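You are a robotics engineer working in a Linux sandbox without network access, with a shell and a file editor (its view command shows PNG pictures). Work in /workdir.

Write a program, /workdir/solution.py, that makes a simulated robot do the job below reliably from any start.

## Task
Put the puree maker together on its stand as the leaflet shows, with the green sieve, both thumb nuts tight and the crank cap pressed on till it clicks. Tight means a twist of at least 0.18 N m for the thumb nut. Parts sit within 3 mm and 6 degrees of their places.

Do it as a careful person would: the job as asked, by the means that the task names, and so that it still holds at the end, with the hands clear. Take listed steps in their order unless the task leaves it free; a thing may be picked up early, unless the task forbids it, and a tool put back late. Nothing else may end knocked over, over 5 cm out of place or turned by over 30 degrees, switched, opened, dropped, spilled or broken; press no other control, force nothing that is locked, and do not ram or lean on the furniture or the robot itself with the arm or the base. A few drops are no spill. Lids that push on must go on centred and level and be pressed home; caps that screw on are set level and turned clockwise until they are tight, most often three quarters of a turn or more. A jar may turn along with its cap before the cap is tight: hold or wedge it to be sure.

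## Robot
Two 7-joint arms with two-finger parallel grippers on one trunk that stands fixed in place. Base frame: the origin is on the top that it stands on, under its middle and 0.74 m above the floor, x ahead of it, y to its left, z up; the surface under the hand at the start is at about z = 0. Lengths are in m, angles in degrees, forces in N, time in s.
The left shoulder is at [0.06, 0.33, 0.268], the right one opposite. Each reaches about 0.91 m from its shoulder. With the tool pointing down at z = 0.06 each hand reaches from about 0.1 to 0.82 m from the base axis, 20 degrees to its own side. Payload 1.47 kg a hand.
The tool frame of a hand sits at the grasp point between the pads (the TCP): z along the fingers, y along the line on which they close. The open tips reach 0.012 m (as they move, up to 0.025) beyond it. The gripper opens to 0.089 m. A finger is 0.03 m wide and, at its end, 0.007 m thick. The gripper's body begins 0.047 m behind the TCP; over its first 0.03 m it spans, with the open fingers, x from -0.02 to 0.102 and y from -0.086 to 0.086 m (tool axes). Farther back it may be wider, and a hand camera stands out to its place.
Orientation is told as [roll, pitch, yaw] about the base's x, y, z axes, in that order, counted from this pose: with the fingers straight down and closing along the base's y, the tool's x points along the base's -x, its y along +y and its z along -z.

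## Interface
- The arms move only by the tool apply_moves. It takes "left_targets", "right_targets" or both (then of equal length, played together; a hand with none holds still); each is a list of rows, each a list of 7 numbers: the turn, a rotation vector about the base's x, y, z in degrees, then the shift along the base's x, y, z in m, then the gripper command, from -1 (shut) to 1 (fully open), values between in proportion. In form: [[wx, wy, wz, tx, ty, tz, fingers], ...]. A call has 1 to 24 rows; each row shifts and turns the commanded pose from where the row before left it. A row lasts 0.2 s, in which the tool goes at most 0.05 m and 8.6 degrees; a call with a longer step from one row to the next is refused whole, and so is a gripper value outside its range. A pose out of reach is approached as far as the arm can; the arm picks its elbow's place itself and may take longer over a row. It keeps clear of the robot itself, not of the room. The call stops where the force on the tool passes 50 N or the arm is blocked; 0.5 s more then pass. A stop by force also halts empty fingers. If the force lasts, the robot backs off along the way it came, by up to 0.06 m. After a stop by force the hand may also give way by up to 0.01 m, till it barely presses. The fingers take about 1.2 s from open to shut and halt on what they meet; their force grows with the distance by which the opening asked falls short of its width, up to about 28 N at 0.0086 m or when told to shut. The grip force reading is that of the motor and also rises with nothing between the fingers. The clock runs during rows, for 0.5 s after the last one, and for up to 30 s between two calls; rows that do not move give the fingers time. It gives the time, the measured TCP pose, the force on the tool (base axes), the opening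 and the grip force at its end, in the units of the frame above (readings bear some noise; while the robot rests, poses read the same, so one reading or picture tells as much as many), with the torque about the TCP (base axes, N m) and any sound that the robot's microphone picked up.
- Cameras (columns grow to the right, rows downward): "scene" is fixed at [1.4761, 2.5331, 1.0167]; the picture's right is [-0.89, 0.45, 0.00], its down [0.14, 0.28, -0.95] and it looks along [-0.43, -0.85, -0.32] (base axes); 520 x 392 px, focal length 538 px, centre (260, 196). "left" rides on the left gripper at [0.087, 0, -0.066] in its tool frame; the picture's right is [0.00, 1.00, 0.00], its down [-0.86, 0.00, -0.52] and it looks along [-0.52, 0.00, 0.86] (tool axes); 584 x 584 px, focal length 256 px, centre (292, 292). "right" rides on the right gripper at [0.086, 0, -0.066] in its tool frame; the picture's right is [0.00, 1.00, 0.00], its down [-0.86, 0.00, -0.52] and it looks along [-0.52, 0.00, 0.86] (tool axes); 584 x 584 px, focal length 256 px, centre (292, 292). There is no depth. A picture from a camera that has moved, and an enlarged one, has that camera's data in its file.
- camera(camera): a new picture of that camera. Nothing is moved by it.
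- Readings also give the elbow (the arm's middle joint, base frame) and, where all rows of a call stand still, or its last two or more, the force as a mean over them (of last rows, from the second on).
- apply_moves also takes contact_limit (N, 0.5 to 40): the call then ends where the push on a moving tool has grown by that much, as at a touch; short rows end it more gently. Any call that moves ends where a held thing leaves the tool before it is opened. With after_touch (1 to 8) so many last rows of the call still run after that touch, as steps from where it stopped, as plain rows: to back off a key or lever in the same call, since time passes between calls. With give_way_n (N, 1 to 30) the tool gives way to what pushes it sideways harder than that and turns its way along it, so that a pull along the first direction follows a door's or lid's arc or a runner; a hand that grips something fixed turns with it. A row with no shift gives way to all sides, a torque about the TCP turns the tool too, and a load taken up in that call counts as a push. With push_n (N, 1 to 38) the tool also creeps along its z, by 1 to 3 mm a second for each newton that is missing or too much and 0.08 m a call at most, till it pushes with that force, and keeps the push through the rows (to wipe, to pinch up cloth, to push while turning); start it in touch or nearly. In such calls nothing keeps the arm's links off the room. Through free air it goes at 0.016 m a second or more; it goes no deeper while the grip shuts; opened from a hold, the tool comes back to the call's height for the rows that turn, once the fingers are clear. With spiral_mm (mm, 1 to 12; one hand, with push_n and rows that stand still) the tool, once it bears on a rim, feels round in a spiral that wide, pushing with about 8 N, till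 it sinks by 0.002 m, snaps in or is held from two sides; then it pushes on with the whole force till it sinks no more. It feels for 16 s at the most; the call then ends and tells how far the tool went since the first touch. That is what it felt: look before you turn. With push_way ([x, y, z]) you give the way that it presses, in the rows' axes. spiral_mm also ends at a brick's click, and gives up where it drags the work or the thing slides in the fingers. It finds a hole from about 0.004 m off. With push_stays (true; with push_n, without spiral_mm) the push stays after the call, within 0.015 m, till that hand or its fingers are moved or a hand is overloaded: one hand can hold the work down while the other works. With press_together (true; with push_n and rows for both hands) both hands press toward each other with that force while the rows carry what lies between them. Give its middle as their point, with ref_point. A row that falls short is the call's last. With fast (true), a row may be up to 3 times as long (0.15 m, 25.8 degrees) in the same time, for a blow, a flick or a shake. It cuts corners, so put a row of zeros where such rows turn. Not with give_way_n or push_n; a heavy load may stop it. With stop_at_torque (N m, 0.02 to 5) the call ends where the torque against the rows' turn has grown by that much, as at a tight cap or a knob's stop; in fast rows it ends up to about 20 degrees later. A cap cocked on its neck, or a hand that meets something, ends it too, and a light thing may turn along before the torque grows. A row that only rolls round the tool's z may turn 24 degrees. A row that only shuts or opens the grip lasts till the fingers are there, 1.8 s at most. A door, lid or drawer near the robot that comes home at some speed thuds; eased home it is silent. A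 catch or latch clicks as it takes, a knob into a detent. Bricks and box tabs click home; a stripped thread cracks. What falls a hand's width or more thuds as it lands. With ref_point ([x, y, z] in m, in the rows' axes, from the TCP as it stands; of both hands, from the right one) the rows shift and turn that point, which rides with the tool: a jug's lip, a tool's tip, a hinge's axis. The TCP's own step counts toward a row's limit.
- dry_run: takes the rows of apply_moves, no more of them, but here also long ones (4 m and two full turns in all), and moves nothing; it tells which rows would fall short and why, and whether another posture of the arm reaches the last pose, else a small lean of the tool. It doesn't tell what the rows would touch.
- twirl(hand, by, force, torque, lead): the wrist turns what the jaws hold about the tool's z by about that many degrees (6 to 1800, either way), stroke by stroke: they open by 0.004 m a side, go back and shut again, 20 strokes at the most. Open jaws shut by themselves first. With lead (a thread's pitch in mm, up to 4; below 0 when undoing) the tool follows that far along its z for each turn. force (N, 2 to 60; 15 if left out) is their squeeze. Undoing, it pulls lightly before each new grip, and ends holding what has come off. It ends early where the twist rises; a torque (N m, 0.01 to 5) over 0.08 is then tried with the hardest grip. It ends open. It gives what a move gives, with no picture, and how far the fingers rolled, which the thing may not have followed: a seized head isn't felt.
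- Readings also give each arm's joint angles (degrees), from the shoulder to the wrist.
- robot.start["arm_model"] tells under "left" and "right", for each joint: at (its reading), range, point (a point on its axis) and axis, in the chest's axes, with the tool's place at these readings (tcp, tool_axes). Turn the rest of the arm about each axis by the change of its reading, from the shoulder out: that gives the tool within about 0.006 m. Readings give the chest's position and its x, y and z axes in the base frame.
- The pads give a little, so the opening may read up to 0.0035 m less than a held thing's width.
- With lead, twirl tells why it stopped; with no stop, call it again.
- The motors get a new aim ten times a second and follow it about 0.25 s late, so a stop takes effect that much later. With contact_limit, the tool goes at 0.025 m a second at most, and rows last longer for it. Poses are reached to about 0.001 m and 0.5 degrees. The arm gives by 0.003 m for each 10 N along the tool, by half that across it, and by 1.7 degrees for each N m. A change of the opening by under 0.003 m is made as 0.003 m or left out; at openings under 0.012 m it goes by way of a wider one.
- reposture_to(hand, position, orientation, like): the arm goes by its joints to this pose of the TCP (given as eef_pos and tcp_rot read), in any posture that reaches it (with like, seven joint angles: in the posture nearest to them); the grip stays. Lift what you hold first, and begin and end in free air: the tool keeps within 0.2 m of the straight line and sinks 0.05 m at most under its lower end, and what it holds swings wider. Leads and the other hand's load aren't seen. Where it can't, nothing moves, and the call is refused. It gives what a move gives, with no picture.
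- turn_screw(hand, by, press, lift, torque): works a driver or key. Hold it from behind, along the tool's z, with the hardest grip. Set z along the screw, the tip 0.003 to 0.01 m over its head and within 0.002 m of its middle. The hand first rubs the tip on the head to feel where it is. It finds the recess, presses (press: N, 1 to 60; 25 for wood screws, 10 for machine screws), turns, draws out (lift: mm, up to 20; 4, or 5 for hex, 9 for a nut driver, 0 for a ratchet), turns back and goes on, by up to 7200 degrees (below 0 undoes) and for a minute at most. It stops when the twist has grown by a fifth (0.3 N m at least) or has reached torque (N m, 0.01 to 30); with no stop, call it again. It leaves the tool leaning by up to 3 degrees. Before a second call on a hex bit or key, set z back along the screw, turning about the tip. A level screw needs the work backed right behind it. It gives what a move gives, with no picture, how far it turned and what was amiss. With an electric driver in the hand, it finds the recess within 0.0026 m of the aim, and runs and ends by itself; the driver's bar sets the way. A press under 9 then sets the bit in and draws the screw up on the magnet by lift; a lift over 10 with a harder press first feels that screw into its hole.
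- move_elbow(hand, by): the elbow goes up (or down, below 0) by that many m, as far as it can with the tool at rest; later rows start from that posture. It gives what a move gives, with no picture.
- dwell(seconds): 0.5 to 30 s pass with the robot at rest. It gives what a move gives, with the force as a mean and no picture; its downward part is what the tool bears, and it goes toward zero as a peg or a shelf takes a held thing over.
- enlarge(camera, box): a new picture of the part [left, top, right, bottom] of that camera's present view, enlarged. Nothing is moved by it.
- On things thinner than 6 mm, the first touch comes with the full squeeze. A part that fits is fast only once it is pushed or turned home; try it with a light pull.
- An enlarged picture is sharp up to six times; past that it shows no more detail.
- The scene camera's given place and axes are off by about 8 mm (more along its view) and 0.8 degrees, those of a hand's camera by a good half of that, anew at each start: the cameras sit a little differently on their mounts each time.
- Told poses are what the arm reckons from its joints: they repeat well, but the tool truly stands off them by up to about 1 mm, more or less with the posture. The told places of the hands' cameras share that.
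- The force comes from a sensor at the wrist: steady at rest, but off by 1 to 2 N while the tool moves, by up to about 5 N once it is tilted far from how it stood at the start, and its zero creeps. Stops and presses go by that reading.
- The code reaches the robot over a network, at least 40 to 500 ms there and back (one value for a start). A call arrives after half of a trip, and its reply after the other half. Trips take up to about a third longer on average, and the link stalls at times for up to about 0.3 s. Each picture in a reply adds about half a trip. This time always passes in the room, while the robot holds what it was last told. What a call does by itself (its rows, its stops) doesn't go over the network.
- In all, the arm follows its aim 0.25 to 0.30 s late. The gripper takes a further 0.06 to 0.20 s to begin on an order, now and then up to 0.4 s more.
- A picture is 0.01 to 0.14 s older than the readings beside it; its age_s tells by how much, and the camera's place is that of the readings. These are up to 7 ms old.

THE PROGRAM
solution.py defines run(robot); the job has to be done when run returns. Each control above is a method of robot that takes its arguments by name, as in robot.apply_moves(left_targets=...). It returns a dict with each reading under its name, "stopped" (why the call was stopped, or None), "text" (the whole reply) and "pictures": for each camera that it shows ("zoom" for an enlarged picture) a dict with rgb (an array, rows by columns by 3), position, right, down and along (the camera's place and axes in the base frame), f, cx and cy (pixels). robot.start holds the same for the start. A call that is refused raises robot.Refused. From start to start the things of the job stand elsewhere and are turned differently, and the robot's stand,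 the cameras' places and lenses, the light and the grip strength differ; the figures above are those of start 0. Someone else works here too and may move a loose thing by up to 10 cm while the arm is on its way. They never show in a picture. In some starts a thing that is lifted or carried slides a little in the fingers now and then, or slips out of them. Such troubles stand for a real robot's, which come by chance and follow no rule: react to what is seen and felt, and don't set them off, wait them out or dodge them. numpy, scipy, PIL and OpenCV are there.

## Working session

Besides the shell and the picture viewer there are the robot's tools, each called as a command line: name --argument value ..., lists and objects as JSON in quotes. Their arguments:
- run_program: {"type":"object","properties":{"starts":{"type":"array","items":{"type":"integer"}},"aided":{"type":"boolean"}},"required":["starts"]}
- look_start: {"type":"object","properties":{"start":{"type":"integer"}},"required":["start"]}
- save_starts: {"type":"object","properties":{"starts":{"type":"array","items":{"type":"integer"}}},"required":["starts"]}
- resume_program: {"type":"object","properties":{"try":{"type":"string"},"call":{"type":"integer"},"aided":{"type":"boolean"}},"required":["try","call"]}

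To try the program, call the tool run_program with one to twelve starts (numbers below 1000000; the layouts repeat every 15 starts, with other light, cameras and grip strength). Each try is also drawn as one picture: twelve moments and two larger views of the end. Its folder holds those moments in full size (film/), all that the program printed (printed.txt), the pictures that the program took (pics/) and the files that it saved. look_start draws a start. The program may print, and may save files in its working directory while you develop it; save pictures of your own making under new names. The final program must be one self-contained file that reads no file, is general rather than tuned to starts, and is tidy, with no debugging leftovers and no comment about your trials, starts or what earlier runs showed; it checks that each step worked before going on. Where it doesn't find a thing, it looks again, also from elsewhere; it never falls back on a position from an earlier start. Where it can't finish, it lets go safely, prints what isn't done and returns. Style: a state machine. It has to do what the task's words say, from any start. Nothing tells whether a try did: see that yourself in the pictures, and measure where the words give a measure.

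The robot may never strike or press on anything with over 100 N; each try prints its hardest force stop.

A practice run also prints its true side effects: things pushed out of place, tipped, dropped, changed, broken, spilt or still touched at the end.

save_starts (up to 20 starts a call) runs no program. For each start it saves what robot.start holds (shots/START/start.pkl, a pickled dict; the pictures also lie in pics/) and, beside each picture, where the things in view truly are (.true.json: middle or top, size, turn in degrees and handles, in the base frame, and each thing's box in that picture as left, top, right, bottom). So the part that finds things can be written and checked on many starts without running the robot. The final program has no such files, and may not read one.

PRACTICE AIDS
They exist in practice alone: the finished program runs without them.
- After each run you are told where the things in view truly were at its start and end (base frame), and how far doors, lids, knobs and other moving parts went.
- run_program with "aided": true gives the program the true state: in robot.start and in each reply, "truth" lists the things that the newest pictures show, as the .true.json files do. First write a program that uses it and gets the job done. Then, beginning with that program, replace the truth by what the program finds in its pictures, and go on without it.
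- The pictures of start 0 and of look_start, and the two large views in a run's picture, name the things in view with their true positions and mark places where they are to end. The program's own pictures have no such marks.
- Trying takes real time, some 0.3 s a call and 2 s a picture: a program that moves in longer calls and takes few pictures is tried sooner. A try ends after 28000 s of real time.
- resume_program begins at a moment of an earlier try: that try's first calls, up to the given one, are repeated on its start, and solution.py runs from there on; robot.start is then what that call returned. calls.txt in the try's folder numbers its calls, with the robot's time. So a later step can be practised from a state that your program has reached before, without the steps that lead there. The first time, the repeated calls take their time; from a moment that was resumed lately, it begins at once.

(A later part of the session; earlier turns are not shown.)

```bash
cd /workdir; grep -v "\* dry" runs/044_start253/log.txt | sed -n '/AFRESH/,$p' | grep -v "held\|carried\|check\|down\|twirl\|match\|search\|SPIRAL\|sank" | cut -c1-190 | head -48; echo; grep -v "\* dry" runs/044_start238/log.txt | sed -n '/CRANK CAP/,$p' | cut -c1-190 | head -60
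```

```text
272s c209 v33 AFRESH
300s c226 v39 leaflet 4.7
315s c235 v43 cal right [-2.2 0.75 6.3 -5.3 -5.9 -2.0] [230.7 104.3 0.00] -89.7 0.92
341s c249 v47 cal left [-6.3 -0.40 -8.8 -0.68 2.8 0.12] [229.9 105.6 0.00] -89.7 0.91
341s c249 v47 missing () early (first thumb nut, second thumb nut, crank cap)
384s c259 v48 FIRST THUMB NUT right cost 12.1 aside 30 [70 38 1 95 -1 46 -125] [42 15 2 134 -1 31 -120] ()
388s c263 v49   hover [-0.23 0.18] 2.7 0.88
406s c274 v52   touch [-0.18 0.70 -0.33] [0.10 0.10 0.60]
420s c282 v54 CRANK CAP right cost 7.2 aside 0 [52 5 3 151 -1 24 -35] [28 7 -10 149 3 25 -30] ()
424s c286 v55   hover [0.35 0.24] 0.00 1.00
439s c297 v58   touch [-0.08 0.00 -0.21] [0.00 0.00 0.60]
450s c305 v60 BOWL right cost 0.29  0 [68 19 10 124 9 37 -5] [52 19 8 119 7 46 -35] ()
450s c306 v60   shun pick
466s c313 v61 BOWL left cost 0.57  0 [-74 -24 -5 171 -3 43 -90] [-46 -4 -2 150 -4 43 -105] ()
469s c317 v62   hover [0.10 -0.46] 0.0000 0.73
486s c328 v65   touch [-0.59 -0.17 0.06] [0.30 -0.80 0.90]
489s c332 v67 early again (second thumb nut)
514s c337 v68 HOPPER left cost 0.50  0 [-17 18 10 124 -1 67 95] [-4 5 -35 130 -9 73 70] ()
518s c341 v69   hover [-0.11 -1.1] 0.03 0.83
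539s c352 v72   touch [-0.09 -0.13 0.15] [0.50 -0.70 -0.50]
549s c361 v75 GREEN SIEVE left cost 6.7  13 [-34 -56 76 171 62 69 -35] [-59 -16 12 154 -5 52 -30] ()
553s c365 v76   hover [0.05 -1.1] -0.0000 1.00
571s c376 v79   touch [0.59 -0.02 0.61] [0.50 -0.90 1.5]
582s c384 v81 PADDLE left cost 0.35  0 [-65 25 4 113 -2 42 120] [-56 -31 3 162 2 49 125] ()
586s c388 v82   hover [0.13 -0.34] -0.42 0.68
604s c399 v85   touch [0.67 -0.91 0.57] [1.00 -0.50 0.70]
612s c407 v87 BRIDGE BAR left cost 0.40  0 [-71 15 -3 136 1 29 25] [-50 -38 1 165 1 54 40] ()
616s c411 v88   hover [-0.57 -1.2] -0.01 0.88
635s c422 v91   touch [0.47 0.06 0.90] [0.70 -0.80 0.20]
654s c434 v93 FIRST THUMB NUT right cost 0.36  0 [47 16 -2 134 1 30 -35] [77 19 -6 105 2 56 -35] ()
659s c438 v94   hover [0.41 -0.68] -0.26 0.83
678s c449 v97   touch [-0.64 0.09 0.44] [0.10 0.10 1.00]
852s c460 v99 SECOND THUMB NUT right cost 39.2 aside 30 [76 34 3 103 -3 43 80] [62 49 -1 77 1 54 90] ()
852s c460 v99   NOT CLEAR
852s c461 v99 REFUSED reposture_to it found no way there; nothing moved
858s c463 v99   BY ROWS False [-2.0 1.00 2.0 -2.0 -1.00 1.00 10.0]
869s c469 v99 REFUSED reposture_to it found no way there; nothing moved
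869s c470 v99   BY ROWS False [-47.0 -7.0 -10.0 6.0 0.00 1.00 -21.0]
869s c470 v99   shun pick
869s c471 v99 REFUSED reposture_to it found no way there; nothing moved
869s c472 v99   BY ROWS False [-47.0 -7.0 -10.0 6.0 0.00 1.00 -21.0]
882s c477 v99 REFUSED reposture_to it found no way there; nothing moved
882s c478 v99   BY ROWS False [-45.0 -8.0 -12.0 6.0 1.00 1.00 -22.0]
882s c478 v99   shun pick
882s c479 v99 REFUSED reposture_to it found no way there; nothing moved
882s c480 v99   BY ROWS False [-45.0 -8.0 -12.0 6.0 1.00 1.00 -22.0]
895s c485 v99 REFUSED reposture_to it found no way there; nothing moved
895s c486 v99   BY ROWS False [-48.0 -7.0 -9.0 6.0 -0.00 1.00 -21.0]

194s c96 v26 CRANK CAP right cost 0.10 FALLEN 0.00 0.00 lean 0.00 0.0230 [0.36 -0.26 0.00] [7 -3 -2 159 0 23 5] [19 -7 -5 165 -2 23 15]
203s c101 v26   TURN 0.0227
223s c115 v27   search 0 [0.36 -0.26 0.0190]
232s c121 v30   match 0.93
232s c121 v30   EXAMINE 3  0 0 [0.36 -0.26 0.00] 0.00
247s c123 v30 CRANK CAP right cost 0.00 FALLEN 0.00 0.00 lean 0.00 0.0230 [0.36 -0.26 0.00] [15 -5 0 162 0 23 75] [15 -6 0 163 0 23 75]
255s c128 v30   TURN 0.0227
275s c142 v31   search 0 [0.36 -0.26 0.0190]
285s c148 v34   match 0.93
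285s c148 v34   EXAMINE 3  180 0 [0.36 -0.26 0.0190] 0.00
302s c151 v34 CRANK CAP right cost 7.5 FALLEN 180.0 90.0 lean 30.0 0.0230 [0.40 -0.35 0.0265] [-18 14 22 138 10 57 20] [-94 49 58 135 9 54 -130]
311s c156 v34   TURN 0.0227
314s c158 v34    * apply_moves stopped in row 3 (right hand): the held thing left the tool; the commanded pose is now the measured one {}
319s c163 v35   search 0 [0.35 -0.26 0.0190]
331s c169 v38   match 0.95
331s c169 v38   EXAMINE 3  0 0 [0.35 -0.26 0.00] 0.00
356s c175 v38 CRANK CAP left cost 0.01 FALLEN 0.00 0.00 lean 0.00 0.02 [0.36 -0.26 0.00] [-65 53 0 72 0 55 -110] [-63 53 -2 72 1 55 -110]
365s c180 v38   TURN 0.0227
387s c194 v39   search 0 [0.36 -0.26 -0.0000]
405s c203 v42   match 0.93
405s c203 v42   EXAMINE 3  0 0 [0.36 -0.26 0.00] 0.00
423s c205 v42 CRANK CAP right cost 0.00 FALLEN 0.00 0.00 lean 0.00 0.0230 [0.36 -0.26 0.00] [16 -7 -2 164 0 23 -135] [16 -7 -1 164 0 23 -135]
432s c210 v42   TURN 0.0227
452s c224 v43   search 0 [0.36 -0.26 0.0190]
461s c230 v46   match 0.93
461s c230 v46   EXAMINE 3  0 0 [0.36 -0.26 0.00] 0.00
480s c232 v46 CRANK CAP right cost 0.00 FALLEN 0.00 0.00 lean 0.00 0.0230 [0.36 -0.26 0.00] [16 -6 -1 163 0 23 -135] [16 -7 -1 164 0 23 -135]
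489s c237 v46   TURN 0.0227
509s c251 v47   search 0 [0.37 -0.26 0.0115]
518s c257 v50   match 0.94
518s c257 v50   EXAMINE 3  0 0 [0.36 -0.26 0.00] 0.00
538s c259 v50 CRANK CAP right cost 0.01 FALLEN 0.00 0.00 lean 0.00 0.0230 [0.36 -0.26 0.00] [15 -6 0 163 0 23 -135] [16 -7 -1 164 0 23 -135]
546s c264 v50   TURN 0.0227
566s c278 v51   search 0 [0.35 -0.26 0.0115]
578s c284 v54   match 0.93
578s c284 v54   EXAMINE 3  0 0 [0.36 -0.26 0.00] 0.00
600s c286 v54 CRANK CAP right cost 0.00 FALLEN 0.00 0.00 lean 0.00 0.0230 [0.36 -0.26 0.00] [16 -6 -1 163 0 23 -135] [16 -7 -1 164 0 23 -135]
609s c291 v54   TURN 0.0227
629s c305 v55   search 0 [0.37 -0.26 0.0115]
638s c311 v58   match 0.94
638s c311 v58   EXAMINE 3  0 0 [0.36 -0.26 0.00] 0.00
663s c316 v58 CRANK CAP left cost 0.01 FALLEN 0.00 0.00 lean 0.00 0.02 [0.36 -0.26 0.00] [-63 52 -2 72 2 55 70] [-63 53 -2 72 1 55 70]
674s c321 v58   TURN 0.0224
695s c335 v59   search 0 [0.36 -0.26 -0.00]
711s c344 v62   match 0.94
711s c344 v62   EXAMINE 3  0 0 [0.36 -0.26 0.00] 0.00
729s c346 v62 CRANK CAP right cost 0.00 FALLEN 0.00 0.00 lean 0.00 0.0230 [0.36 -0.26 0.00] [16 -6 -1 164 0 23 -135] [16 -7 -1 164 0 23 -135]
737s c351 v62   TURN 0.0227
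757s c365 v63   search 0 [0.37 -0.27 0.0115]
766s c371 v66   match 0.94
766s c371 v66   EXAMINE 3  0 0 [0.36 -0.26 0.00] 0.00
784s c373 v66 CRANK CAP right cost 0.00 FALLEN 0.00 0.00 lean 0.00 0.0230 [0.36 -0.26 0.00] [16 -6 -1 163 0 23 -135] [16 -7 -1 164 0 23 -135]
793s c378 v66   TURN 0.0227
812s c392 v67   search 0 [0.37 -0.26 0.0115]
822s c398 v70   match 0.93
822s c398 v70   EXAMINE 3  0 0 [0.36 -0.26 0.00] 0.00
839s c400 v70 CRANK CAP right cost 0.01 FALLEN 0.00 0.00 lean 0.00 0.0230 [0.36 -0.26 0.00] [16 -6 -1 163 0 23 -135] [16 -7 -1 164 0 23 -135]
847s c405 v70   TURN 0.0227
867s c419 v71   search 0 [0.36 -0.26 0.0190]
879s c425 v74   match 0.93
```

```bash
cd /workdir && ls && wc -l src/*.py && cat src/h_job.py
```

```text
b2.sh
build.py
c1.py
c2.py
core.py
dev.py
dims.py
dl.py
dl.sh
ed.py
g1.py
g2.py
g3.py
g4.py
kin.py
kin2.py
lg.sh
lib0.py
log.txt
mont.py
o1.py
o10.py
o11.py
o12.py
o13.py
o14.py
o15.py
o16.py
o17.py
o18.py
o19.py
o2.py
o20.py
o21.py
o22.py
o23.py
o24.py
o25.py
o26.py
o27.py
o28.py
o29.py
o3.py
o30.py
o31.py
o32.py
o33.py
o34.py
o35.py
o36.py
o37.py
o38.py
o39.py
o4.py
o40.py
o41.py
o42.py
o43.py
o44.py
o45.py
o46.py
o47.py
o48.py
o49.py
o5.py
o50.py
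o51.py
o52.py
o53.py
o54.py
o55.py
o56.py
o57.py
o58.py
o59.py
o6.py
o60.py
o61.py
o62.py
o63.py
o64.py
o65.py
o66.py
o67.py
o68.py
o69.py
o7.py
o70.py
o71.py
o72.py
o73.py
o74.py
o75.py
o76.py
o77.py
o78.py
o79.py
o8.py
o80.py
o9.py
off.py
pics
runs
rv.py
shots
show_truth.py
sm.py
solution.py
src
start0
t_caught.py
t_dev.py
t_drop.py
t_drop2.py
t_drop3.py
t_drop4.py
t_hop.py
t_miss.py
t_nut.py
t_probe.py
t_shallow.py
t_skip.py
t_slip.py
t_survey.py
t_tight.py
t_track.py
t_twist.py
tmp
v1.py
v2.py
  105 src/a_base.py
   92 src/b_kin.py
  234 src/c_shape.py
  232 src/d_view.py
  261 src/e_scene.py
  140 src/f_hand.py
  403 src/g_plan.py
  527 src/h_job.py
 1994 total


# ---------------------------------------------------------------- the job

IN_HAND = (0.0007, 0.0005, 0.0004, 0.006, 0.012, 0.008, 0.03)
SLID = (0.0008, 0.0005, 0.0015, 0.008, 0.03, 0.01, 0.03)
ON_STAND = (0.002, 0.002, 0.001, 0.01, 0.01, 0.05)
FINE = (0.004, 0.002, 0.001, 0.0005)
LEAST_QUALITY = {PADDLE: 0.3, BAR: 0.4}  # On the stand, other parts hide or match many of their edges.
RIM_HELD, PLAY = (BOWL, HOPPER), 3  # These sit so many times less exactly in the fingers, and swing easily.
LOOKOUTS = np.array(list(product((0.2, 0.45), (-0.45, -0.15, 0.15, 0.45), (0,))))
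NUT_TORQUE, THREAD_PITCH_MM, CAP_FORCE = 0.3, 1.25, 30
MOST_TRIES = 30


class Trouble(Exception):
    """A step cannot be finished."""


class Job:
    """The state machine: each state is a method that returns the next one, or None at the end."""

    def __init__(self, robot):
        self.robot, self.hands = robot, []
        self.hands += [Hand(robot, side, self.hands) for side in SIDES]
        self.scene = Scene([hand.arm.shoulder[:2] for hand in self.hands])
        self.todo = list(STEPS)
        self.hand = self.hands[1]
        self.views, self.set_aside = [], []
        self.plan = self.held = None
        self.tries = self.doubts = 0

    def run(self):
        state = self.survey
        try:
            while state:
                state = state()
        except (Trouble, self.robot.Refused) as trouble:
            print(trouble)
            if self.held:
                self.let_go()
        self.park(self.hand)
        missing = [step.name for step in self.todo if step.yaws]
        print("Not done: " + ", ".join(missing) + "." if missing else "The puree maker is assembled.")

    @property
    def step(self):
        return self.todo[0]

    @property
    def thing(self):
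        return self.scene[self.step.name]

    def count_try(self, what):
        self.tries += 1
        if self.tries > MOST_TRIES:
            raise Trouble(f"Too many tries at the {what}.")

    # Getting about

    def rise(self, hand):
        """Bring a hand high above the table, sideways too if the other arm is in the way."""
        shifts = np.concatenate([[0 * UP], *(disc(radius, 0.0, sides=8) for radius in (0.05, 0.1))])
        for _ in range(2):
            if hand.pose.p[2] < ALOFT - 0.01:
                goals = [aloft(hand, hand.pose).shifted(shift) for shift in shifts]
                hand.move(next(filter(hand.can_follow, goals), goals[0]))

    def park(self, hand):
        self.rise(hand)
        return hand.reposture(PARKED[hand.side])

    def travel(self, hand, q):
        """Bring a hand to a posture high above the table, with the other one out of the way."""
        if self.hand is not hand:
            self.park(self.hand)
        self.hand = hand
        self.rise(hand)
        return hand.reposture(q) or self.park(hand) and hand.reposture(q)

    def look_round(self, spot, ways=(0, np.pi), distance=0.0):
        """Views of a spot from above, the camera looking in each of the ways in turn."""
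        for way in ways:
            tool = tool_at(spot, way).shifted(-distance * turn(2, way)[:, 0]).at_height(ALOFT)
            q, _, hand = min(((*posture_for(hand, tool), hand) for hand in self.hands),
                             key=lambda choice: choice[1] + (choice[2] is not self.hand))
            if q is not None and self.travel(hand, q):
                yield hand.look()

    def let_go(self):
        """Lower a held part till it bears on something, open the fingers and draw back."""
        if self.held:
            lowest = (self.hand.pose @ self.held)(self.thing.shape.corners)[:, 2].min()
            self.hand.touch(self.hand.pose.shifted(-(lowest + 0.002) * UP))
        self.open_up()

    def open_up(self):
        self.held = None
        self.hand.set_opening(self.plan.grasp.opening)
        self.hand.move(backed(self.hand.pose, HOVER if self.plan.grasp.rough else BACK_OFF))

    # Measuring

    @property
    def gripping(self):
        grasp, width = self.plan.grasp, self.hand.width
        return 0.0025 < width < grasp.width + 0.01 if grasp.rough else abs(width - grasp.width) < 0.003

    def caught(self):
        """Whether the held part is a nut that withstands a light pull, its thread having caught."""
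        hand = self.hand
        if self.thing.shape is not NUT:
            return False
        hand.move(hand.pose.shifted(0.004 * UP))
        pull = -hand.force[2]
        hand.move(hand.pose.shifted(-0.004 * UP))
        note("  pull", pull)
        return pull > 4

    def measure(self, guess, *options):
        """The part's pose near a guess and the quality of that fit, from a close look."""
        shape = self.thing.shape
        return locate(shape, [self.hand.look(guess(shape.cloud))], guess, *options)

    def measure_held(self):
        """Find how the part sits in the fingers, and give the angle by which it has swung since last measured.

        It counts as slid only where that fits clearly better.
        """
        hand, shape = self.hand, self.thing.shape
        view = hand.look((hand.pose @ self.held)(shape.cloud))
        frame, pads = view.camera.inverse() @ hand.pose, Pose((0, 0, 0.015))
        down, play = unit(-hand.pose.R[2] * (1, 0, 1)), PLAY if shape in RIM_HELD else 1

        def attempt(spread, slide, swing, spin):
            def held(x):
                change = nudge(x[:6] + (*(slide * down), 0, swing, 0))
                return pads @ change @ pads.inverse() @ self.held @ spin @ Pose.level(0, 0, 0, x[6])

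            x, quality = fit(shape, [view], lambda x, _: frame @ held(x), play * np.array(spread), FINE)
            return quality - 4 * min(abs(slide + x[2]), 0.015) - 0.2 * abs(swing + x[4]), held(x)

        found = [(0.35, self.held)] + [attempt(IN_HAND, 0, 0, spin) for spin in shape.spins]
        if max(score for score, _ in found) < 0.7:
            swings = rad([0, -7, 7, -14, 14] if shape in (BAR, CRANK, *RIM_HELD) else [0])
            starts = product(np.arange(0, 0.04 if shape is PADDLE else 0.016, 0.003), swings, shape.spins)
            found += [(score - 0.12, held) for score, held in (attempt(SLID, *start) for start in starts)]
        score, held = max(found, key=lambda item: item[0])
        note("  held", hand.width, score, (held.p - self.held.p) * 1000, deg(rotvec(held.R @ self.held.R.T)), len(found))
        swung, self.held = norm(rotvec(held.R @ self.held.R.T)), held
        return swung

    # States: getting to know the table

    def survey(self):
        """Look over the table with both hands and find the stand and the leaflet."""
        scene, self.views = self.scene, []
        self.count_try("stand")
        for hand in self.hands:
            hand.grip = 1.0
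            hand.move(hand.pose.at_height(0.42))
        for hand in self.hands:
            views = [hand.look() for way in (60, 5, -50)
                     if self.travel(hand, rad([way * SIDES[hand.side], -55, 0, 133, 0, 71, 0]))]
            hand.balance(views)
            self.views += views
        more = chain.from_iterable(map(self.look_round, LOOKOUTS))
        while not scene.find_stand(self.views):
            self.views.append(next(more, None))
            if self.views[-1] is None:
                raise Trouble("The stand and its leaflet were not found.")
        return self.calibrate

    def calibrate(self):
        """Calibrate each camera on the stand, and then find the parts in the views of the survey."""
        scene, stand = self.scene, self.scene.stand
        for hand in self.hands[::-1]:
            out = stand.pose.p - hand.arm.shoulder
            poses = [tool_at(stand.pose.p + z * UP, np.arctan2(out[1], out[0]) + np.pi + rad(way))
                     for way, z in ((-120, 0.34), (-120, 0.3), (-40, 0.21), (40, 0.3), (120, 0.21))]
            q, _ = posture_for(hand, poses[0])
            if q is None or not self.travel(hand, q):
                return self.survey
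            views = []
            for pose in poses[1:]:
                hand.move(pose)
                views.append(hand.look(stand.pose(STAND.cloud), 0.02))
            if not scene.calibrate(hand, views):
                return self.survey
        scene.update(self.views)
        self.views.clear()
        self.todo[:0], self.tries = early_steps(self.todo, scene, self.hands), 0
        note("missing", [t.name for t in scene.things if t.pose is None], "early", [s.name for s in self.todo if not s.yaws])
        return self.choose

    def search(self):
        """Look for the part anew: below the hand, then round the stand and all over the table, near places first."""
        thing, stand = self.thing, self.scene.stand.pose
        thing.pose = thing.rest = None
        self.rise(self.hand)
        self.scene.update([self.hand.look()])
        here, sides = self.hand.pose.p * (1, 1, 0), stand.yaw + rad([90, 180, 270, 0])
        rounds = [(norm(spot - here), spot, self.look_round(spot)) for spot in LOOKOUTS]
        rounds.append((norm(stand.p - here) - 0.1, stand.p, self.look_round(stand.p, sides, 0.1)))
        for _, spot, more in sorted(rounds, key=lambda item: item[0]):
            views = []
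            while thing.pose is None and (view := next(more, None)):
                views.append(view)
                self.scene.update([view])
            if thing.pose is None and len(views) > 1:
                thing.pose = self.scene.search_askew(thing, views, spot, 0.15)
            note("  search", len(views), thing.pose and thing.pose.p)
            if thing.pose:
                return self.examine
        raise Trouble(f"The {thing.name} was not found.")

    def examine(self):
        """Look closely from several sides to tell how the part lies, or that it is something else."""
        thing = self.thing
        self.count_try(thing.name)
        views = [hand.look(thing.cloud, 0.035) for hand, q in viewpoints(thing, self.scene, self.hands)
                 if self.travel(hand, q)]
        if not views:
            raise Trouble(f"The {thing.name} lies out of reach.")
        if self.scene.identify(thing, views):
            return self.choose
        thing.false_spots.append(thing.cloud)
        return self.search

    # States: fetching a part

    def choose(self):
        """Plan how to take the part; where that is hard, set aside a neighbour or draw the part into the open."""
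        self.count_try(self.step.name)
        if self.thing.pose is None:
            return self.search
        planner = Planner(self.step, self.scene, self.hands)
        self.plan = planner.best()
        if hard(self.plan):
            if self.step.yaws and self.make_room():
                return self.choose
            self.plan = planner.best_shifting() or self.plan
        if hard(self.plan) and not self.step.yaws:
            return self.next_step
        return self.approach if self.plan else self.search

    def make_room(self):
        """Put first a step that sets aside a neighbour of the part, each at most once; False if there is none."""
        def gap(step):
            other = self.scene[step.name]
            if other is self.thing or other.pose is None or other.mounted or other in self.set_aside:
                return np.inf
            return norm(other.cloud - self.thing.middle).min()

        for step in sorted(STEPS, key=gap):
            aside = replace(step, yaws=())
            if gap(step) < 0.1 and Planner(aside, self.scene, self.hands).best():
                note("  ROOM", step.name, gap(step))
                self.set_aside.append(self.scene[step.name])
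                self.todo.insert(0, aside)
                return True
        return False

    def approach(self):
        """Go to above the part and look whether it and its neighbours still lie as planned for."""
        plan, hand = self.plan, self.plan.hand
        if not (hand is self.hand and abs(hand.q - plan.stage).max() < rad(12) or self.travel(hand, plan.stage)):
            return self.shun(plan.pick)
        hand.set_opening(plan.grasp.opening)
        note(self.step.name.upper(), hand.side, "cost", plan.cost, "FALLEN", deg(self.thing.pose.tilt), deg(plan.goal.tilt), "lean", 180 - deg((self.thing.pose @ plan.grasp.tool).tilt), plan.grasp.width, plan.goal.p, deg(plan.pick).round().astype(int), deg(plan.place).round().astype(int)) if plan.grasp.rough else None
        if plan.grasp.rough:
            return self.relay
        moved = self.scene.update([hand.look()])
        note(self.step.name.upper(), hand.side, "cost", plan.cost, "aside" * plan.aside, int(plan.grasp.cost * 10), deg(plan.pick).round().astype(int), deg(plan.place).round().astype(int), ["MOVED " + t.name for t in moved])
        clear = not moved and Planner(self.step, self.scene, self.hands).first_of([plan])
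        note("  NOT CLEAR") if not clear and not moved else None
        return self.rehearse if clear else self.choose

    def shun(self, posture):
        """Try again, if possible in another way."""
        note("  shun", "pick" if posture is self.plan.pick else "place")
        self.plan.hand.shunned.append(posture)
        return self.choose

    def route(self, start, held, lead=()):
        """A way for the held part to above its goal that the arm can follow, and leave again; else None."""
        hand, plan = self.hand, self.plan
        down = plan.goal @ held.inverse()
        end, out = down.shifted((self.entry + 0.012) * UP), backed(down, BACK_OFF)
        paths = carry_paths(plan, start, end, held, self.thing.shape, self.scene.obstacles(but=self.thing))
        return next((path for path in paths if hand.can_follow(*lead, *path, down, out, aloft(hand, out))), None)

    def rehearse(self):
        """Make sure that the arm can go the whole way before it takes the part."""
        plan = self.plan
        tool = self.thing.pose @ plan.grasp.tool
        lead = backed(tool, HOVER), tool, tool.shifted(LIFT * UP)
        if not self.hand.can_follow(*lead, tool.shifted(0.1 * UP)):
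            return self.shun(plan.pick)
        return self.grasp if self.route(lead[-1], plan.grasp.tool.inverse(), lead) else self.shun(plan.place)

    def descend(self, tool):
        """Go down round a part, feeling for anything in the way; True if the hand got there."""
        hand = self.hand
        touched = any(hand.touch(backed(tool, distance)) for distance in (0.01, 0.0))
        if touched and not self.plan.grasp.rough or not hand.near(tool, 0.004, 2):
            note("  blocked", tool.inverse()(hand.pose.p) * 1000, deg(rotvec(hand.pose.R @ tool.R.T)), hand.force)
            hand.shunned.append(self.plan.pick)
            return False
        return True

    def relay(self):
        """Take a part that lies badly, turn it high above the table, lay it down, and see how it lies then."""
        hand, plan = self.hand, self.plan
        tool, goal = self.thing.pose @ plan.grasp.tool, plan.goal @ plan.grasp.tool
        hover = backed(tool, HOVER)
        over, cost = posture_for(hand, aloft(hand, goal).shifted(0.04 * UP), plan.place)
        if cost > 20:
            return self.shun(plan.place)
        if not (hand.can_follow(hover, tool, hover, aloft(hand, hover)) and hand.move(hover)):
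            return self.shun(plan.pick)
        if self.descend(tool):
            hand.set_opening(0)
            note("  TURN", hand.width)
        if self.gripping:
            self.held = plan.grasp.tool.inverse()
            points, out = self.scene.obstacles(but=self.thing), [tool.shifted(z * UP) for z in (0.01, 0.03, 0.06)]
            if any(clearance(pose, hand.width, points) < 0.003 for pose in out) or not hand.can_follow(*out):
                out = [tool.shifted(0.005 * UP), hover]
            if not hand.move(*out, contact_limit=15):
                self.open_up()
                hand.shunned.append(plan.pick)
                return self.search
            self.rise(hand)
            if not self.gripping:
                hand.shunned.append(plan.pick)
                return self.lost
            for q, high, low in ((over, goal.shifted(0.1 * UP), goal.shifted(LIFT * UP)), (plan.stage, hover, tool)):
                if (self.travel(hand, q) and hand.can_follow(high, low, backed(low, HOVER))
                        and hand.move(high) and not hand.touch(low)):
                    break
                hand.shunned.append(plan.place)
        self.let_go()
        return self.search

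    def grasp(self):
        """Measure the part from close by, go down round it and close the fingers."""
        hand, thing, plan = self.hand, self.thing, self.plan
        tool = thing.pose @ plan.grasp.tool
        if not hand.move(backed(tool, HOVER)):
            return self.shun(plan.pick)
        pose, quality = self.measure(thing.pose)
        note("  hover", (pose.p - thing.pose.p)[:2] * 1000, deg(wrap(pose.yaw - thing.pose.yaw)), quality)
        if quality < 0.4:
            self.doubts += 1
            return self.shun(plan.pick) if self.doubts % 2 else self.search
        if thing.shape is NUT:  # It is so nearly round that the hand need not turn with it.
            spin = Pose.level(0, 0, 0, pose.yaw - thing.pose.yaw)
            plan.grasp, plan.goal = replace(plan.grasp, tool=spin.inverse() @ plan.grasp.tool), plan.goal @ spin
        thing.pose, tool = pose, pose @ plan.grasp.tool
        if self.descend(tool):
            found, quality = self.measure(pose, PLANAR, FINE)
            note("  down", (found.p - pose.p)[:2] * 1000, deg(wrap(found.yaw - pose.yaw)), quality)
            if quality > 0.35 and norm(found.p - pose.p) < 0.004:
                off_centre = tool.R[:, 1] * ((hand.pose.p - tool.p) @ tool.R[:, 1])
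                self.held = hand.pose.inverse() @ pose.shifted(off_centre)
                hand.set_opening(0)
                if self.gripping:
                    return self.lift
                note("  missed", hand.width)
        self.open_up()
        return self.choose

    def lift(self):
        """Lift the part and see that it has come along."""
        self.hand.move(self.hand.pose.shifted(LIFT * UP), step=0.02)
        return self.carry if self.gripping else self.lost

    def carry(self):
        """Bring the part to above its goal."""
        hand = self.hand
        self.measure_held()
        path = self.route(hand.pose, self.held)
        if path:
            hand.move(*path, step=0.03)
        note("  carried", path and hand.near(path[-1], 0.004, 2.5), path and (path[0] @ self.held).p[2], deg(hand.q - self.plan.place).round().astype(int))
        if not self.gripping:
            return self.lost
        return self.seat if path and hand.near(path[-1], 0.01, 5) else self.put_back

    def put_back(self):
        """Bring the part back to where it lay, to take it anew."""
        plan = self.plan
        note("  put back")
        if plan.goal is self.thing.pose:
            raise Trouble(f"The {self.step.name} cannot be brought back.")
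        plan.hand.shunned.append(plan.place)
        self.plan = replace(plan, goal=self.thing.pose, aside=True, pick=self.hand.q, place=plan.pick)
        return self.carry

    def lost(self):
        """The part has left the fingers: feel for it at its place if it was right above that, else look for it."""
        hand, plan = self.hand, self.plan
        print(f"The {self.step.name} slipped out of the fingers.")
        note("  LOST", hand.pose.p, hand.width)
        self.held = None
        hand.set_opening(plan.grasp.opening)
        above = norm((hand.pose.p - (plan.goal @ plan.grasp.tool).p)[:2]) < 0.01
        return self.retake if above and not plan.aside else self.search

    def retake(self):
        """Draw out a part that lies loose at its place, to put it on afresh."""
        hand, plan = self.hand, self.plan
        self.count_try(self.step.name)
        tool = plan.goal.shifted(self.step.rest * UP) @ plan.grasp.tool
        if hand.move(backed(tool, BACK_OFF)):
            hand.touch(tool)
            hand.set_opening(0)
        note("  RETAKE", tool.inverse()(hand.pose.p) * 1000, hand.width)
        if not self.gripping:
            self.open_up()
            return self.search
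        self.held = plan.grasp.tool.inverse()
        if self.caught():
            return self.tighten
        hand.move(hand.pose.shifted((self.entry + 0.012) * UP), step=0.01)
        return self.put_back if self.gripping else self.lost

    # States: putting it on

    @property
    def entry(self):
        return 0.004 if self.plan.aside else self.step.entry

    def seat(self):
        """Lower the part onto its place, feeling round for the way in where it bears too soon."""
        hand, plan, shape, top = self.hand, self.plan, self.thing.shape, self.hand.pose
        rest, gently = (0, False) if plan.aside else (self.step.rest, shape in RIM_HELD)
        for _ in range(3):
            self.measure_held()
            tool = plan.goal.shifted(rest * UP) @ self.held.inverse()
            hand.move(tool.shifted((self.entry - rest + 0.01) * UP), step=0.02)
            hand.sound = None
            if self.gripping:
                hand.touch(tool.shifted(-0.003 * UP), gently)
            note("  touch", (hand.pose.p - tool.p) * 1000, hand.force)
            if not self.gripping:
                return self.lost
            if plan.aside:
                return self.release
            for _ in range(1 + gently):
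                if hand.pose.p[2] - tool.p[2] > 0.002:
                    hand.stay(4, push_n=3 if gently else 10, spiral_mm=3, push_way=[0, 0, -1])
                    hand.touch(hand.pose.at_height(min(hand.pose.p[2], tool.p[2] - 0.003)), gently)
                    note("  SPIRAL", (hand.pose.p - tool.p) * 1000, hand.force)
            down = hand.pose.p[2] - tool.p[2] < 0.003 or self.caught()
            if down and not (gently and self.measure_held() > rad(4)):
                return {NUT: self.tighten, CAP: self.press}.get(shape, self.release)
            hand.move(hand.pose.at_height(tool.p[2] + self.entry - rest), top, step=0.01)
        return self.put_back if self.gripping else self.lost

    def tighten(self):
        """Run the thumb nut down its stud until the twist is reached."""
        hand = self.hand
        self.held = None
        for _ in range(7):
            hand.call("twirl", hand=hand.side, by=1800, force=15, torque=NUT_TORQUE, lead=THREAD_PITCH_MM)
            note("  twirl", (hand.pose.p - (self.plan.goal @ self.plan.grasp.tool).p) * 1000, deg(hand.q[6]), hand.width, hand.force)
            if "rose to the torque" in (hand.reply["stopped"] or ""):
                return self.release
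            if hand.width < 0.015:
                return self.lost
        self.open_up()
        raise Trouble(f"The {self.step.name} does not get tight.")

    def press(self):
        """Press the cap on till it clicks."""
        hand = self.hand
        tool = self.plan.goal @ self.held.inverse()
        hand.stay(12, push_n=CAP_FORCE, push_way=[0, 0, -1])
        note("  press", (hand.pose.p - tool.p) * 1000, hand.force)
        hand.move(hand.pose.shifted(0.0003 * max(hand.force[2], 0) * UP))
        if hand.sound:
            return self.release
        hand.move(hand.pose.at_height(tool.p[2] + self.entry + 0.012), step=0.01)
        self.count_try(self.step.name)
        return self.seat if self.gripping else self.lost

    def release(self):
        """Let go, draw back and check that the part sits where it should, from further sides if need be."""
        hand, plan, thing, shape = self.hand, self.plan, self.thing, self.thing.shape
        self.open_up()
        if plan.aside:
            found, quality = self.measure(plan.goal)
            thing.pose = found if quality > 0.4 else plan.goal
            return self.choose if self.step.yaws else self.next_step
        shape, play = (shape.only(shape.edges[:, 2] > 0.01), PLAY) if shape in RIM_HELD else (shape, 1)
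        views = []
        for spin in rad([0, 70, -70]):
            pose = Pose(hand.pose.p, turn(2, spin) @ (plan.goal @ plan.grasp.tool).R)
            if spin and not (hand.can_follow(pose) and hand.move(pose)):
                continue
            views.append(hand.look(plan.goal(shape.cloud)))
            found, quality = locate(shape, views, plan.goal, play * np.array(ON_STAND), FINE)
            note("  check", plan.goal.inverse()(found.p) * 1000, deg(rotvec(plan.goal.R.T @ found.R)), quality)
            if quality > LEAST_QUALITY.get(shape, 0.5) and norm(found.p - plan.goal.p) < 0.004 and found.tilt < rad(3):
                thing.pose, thing.mounted = plan.goal, True
                return self.next_step
        if thing.shape in (NUT, CAP):
            raise Trouble(f"The {self.step.name} is fast, but not seen in its place.")
        return self.retake

    def next_step(self):
        done = self.todo.pop(0)
        self.tries = self.doubts = 0
        for hand in self.hands:
            hand.shunned.clear()
        if done is STEPS[0]:  # The hopper comes next, and will overhang what lies round the stand.
            self.todo[:0] = early_steps(self.todo, self.scene, self.hands)
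            note("early again", [s.name for s in self.todo if not s.yaws])
        if not self.todo:
            return None
        return self.examine if self.thing.rest.tip else self.choose


def run(robot):
    Job(robot).run()
```

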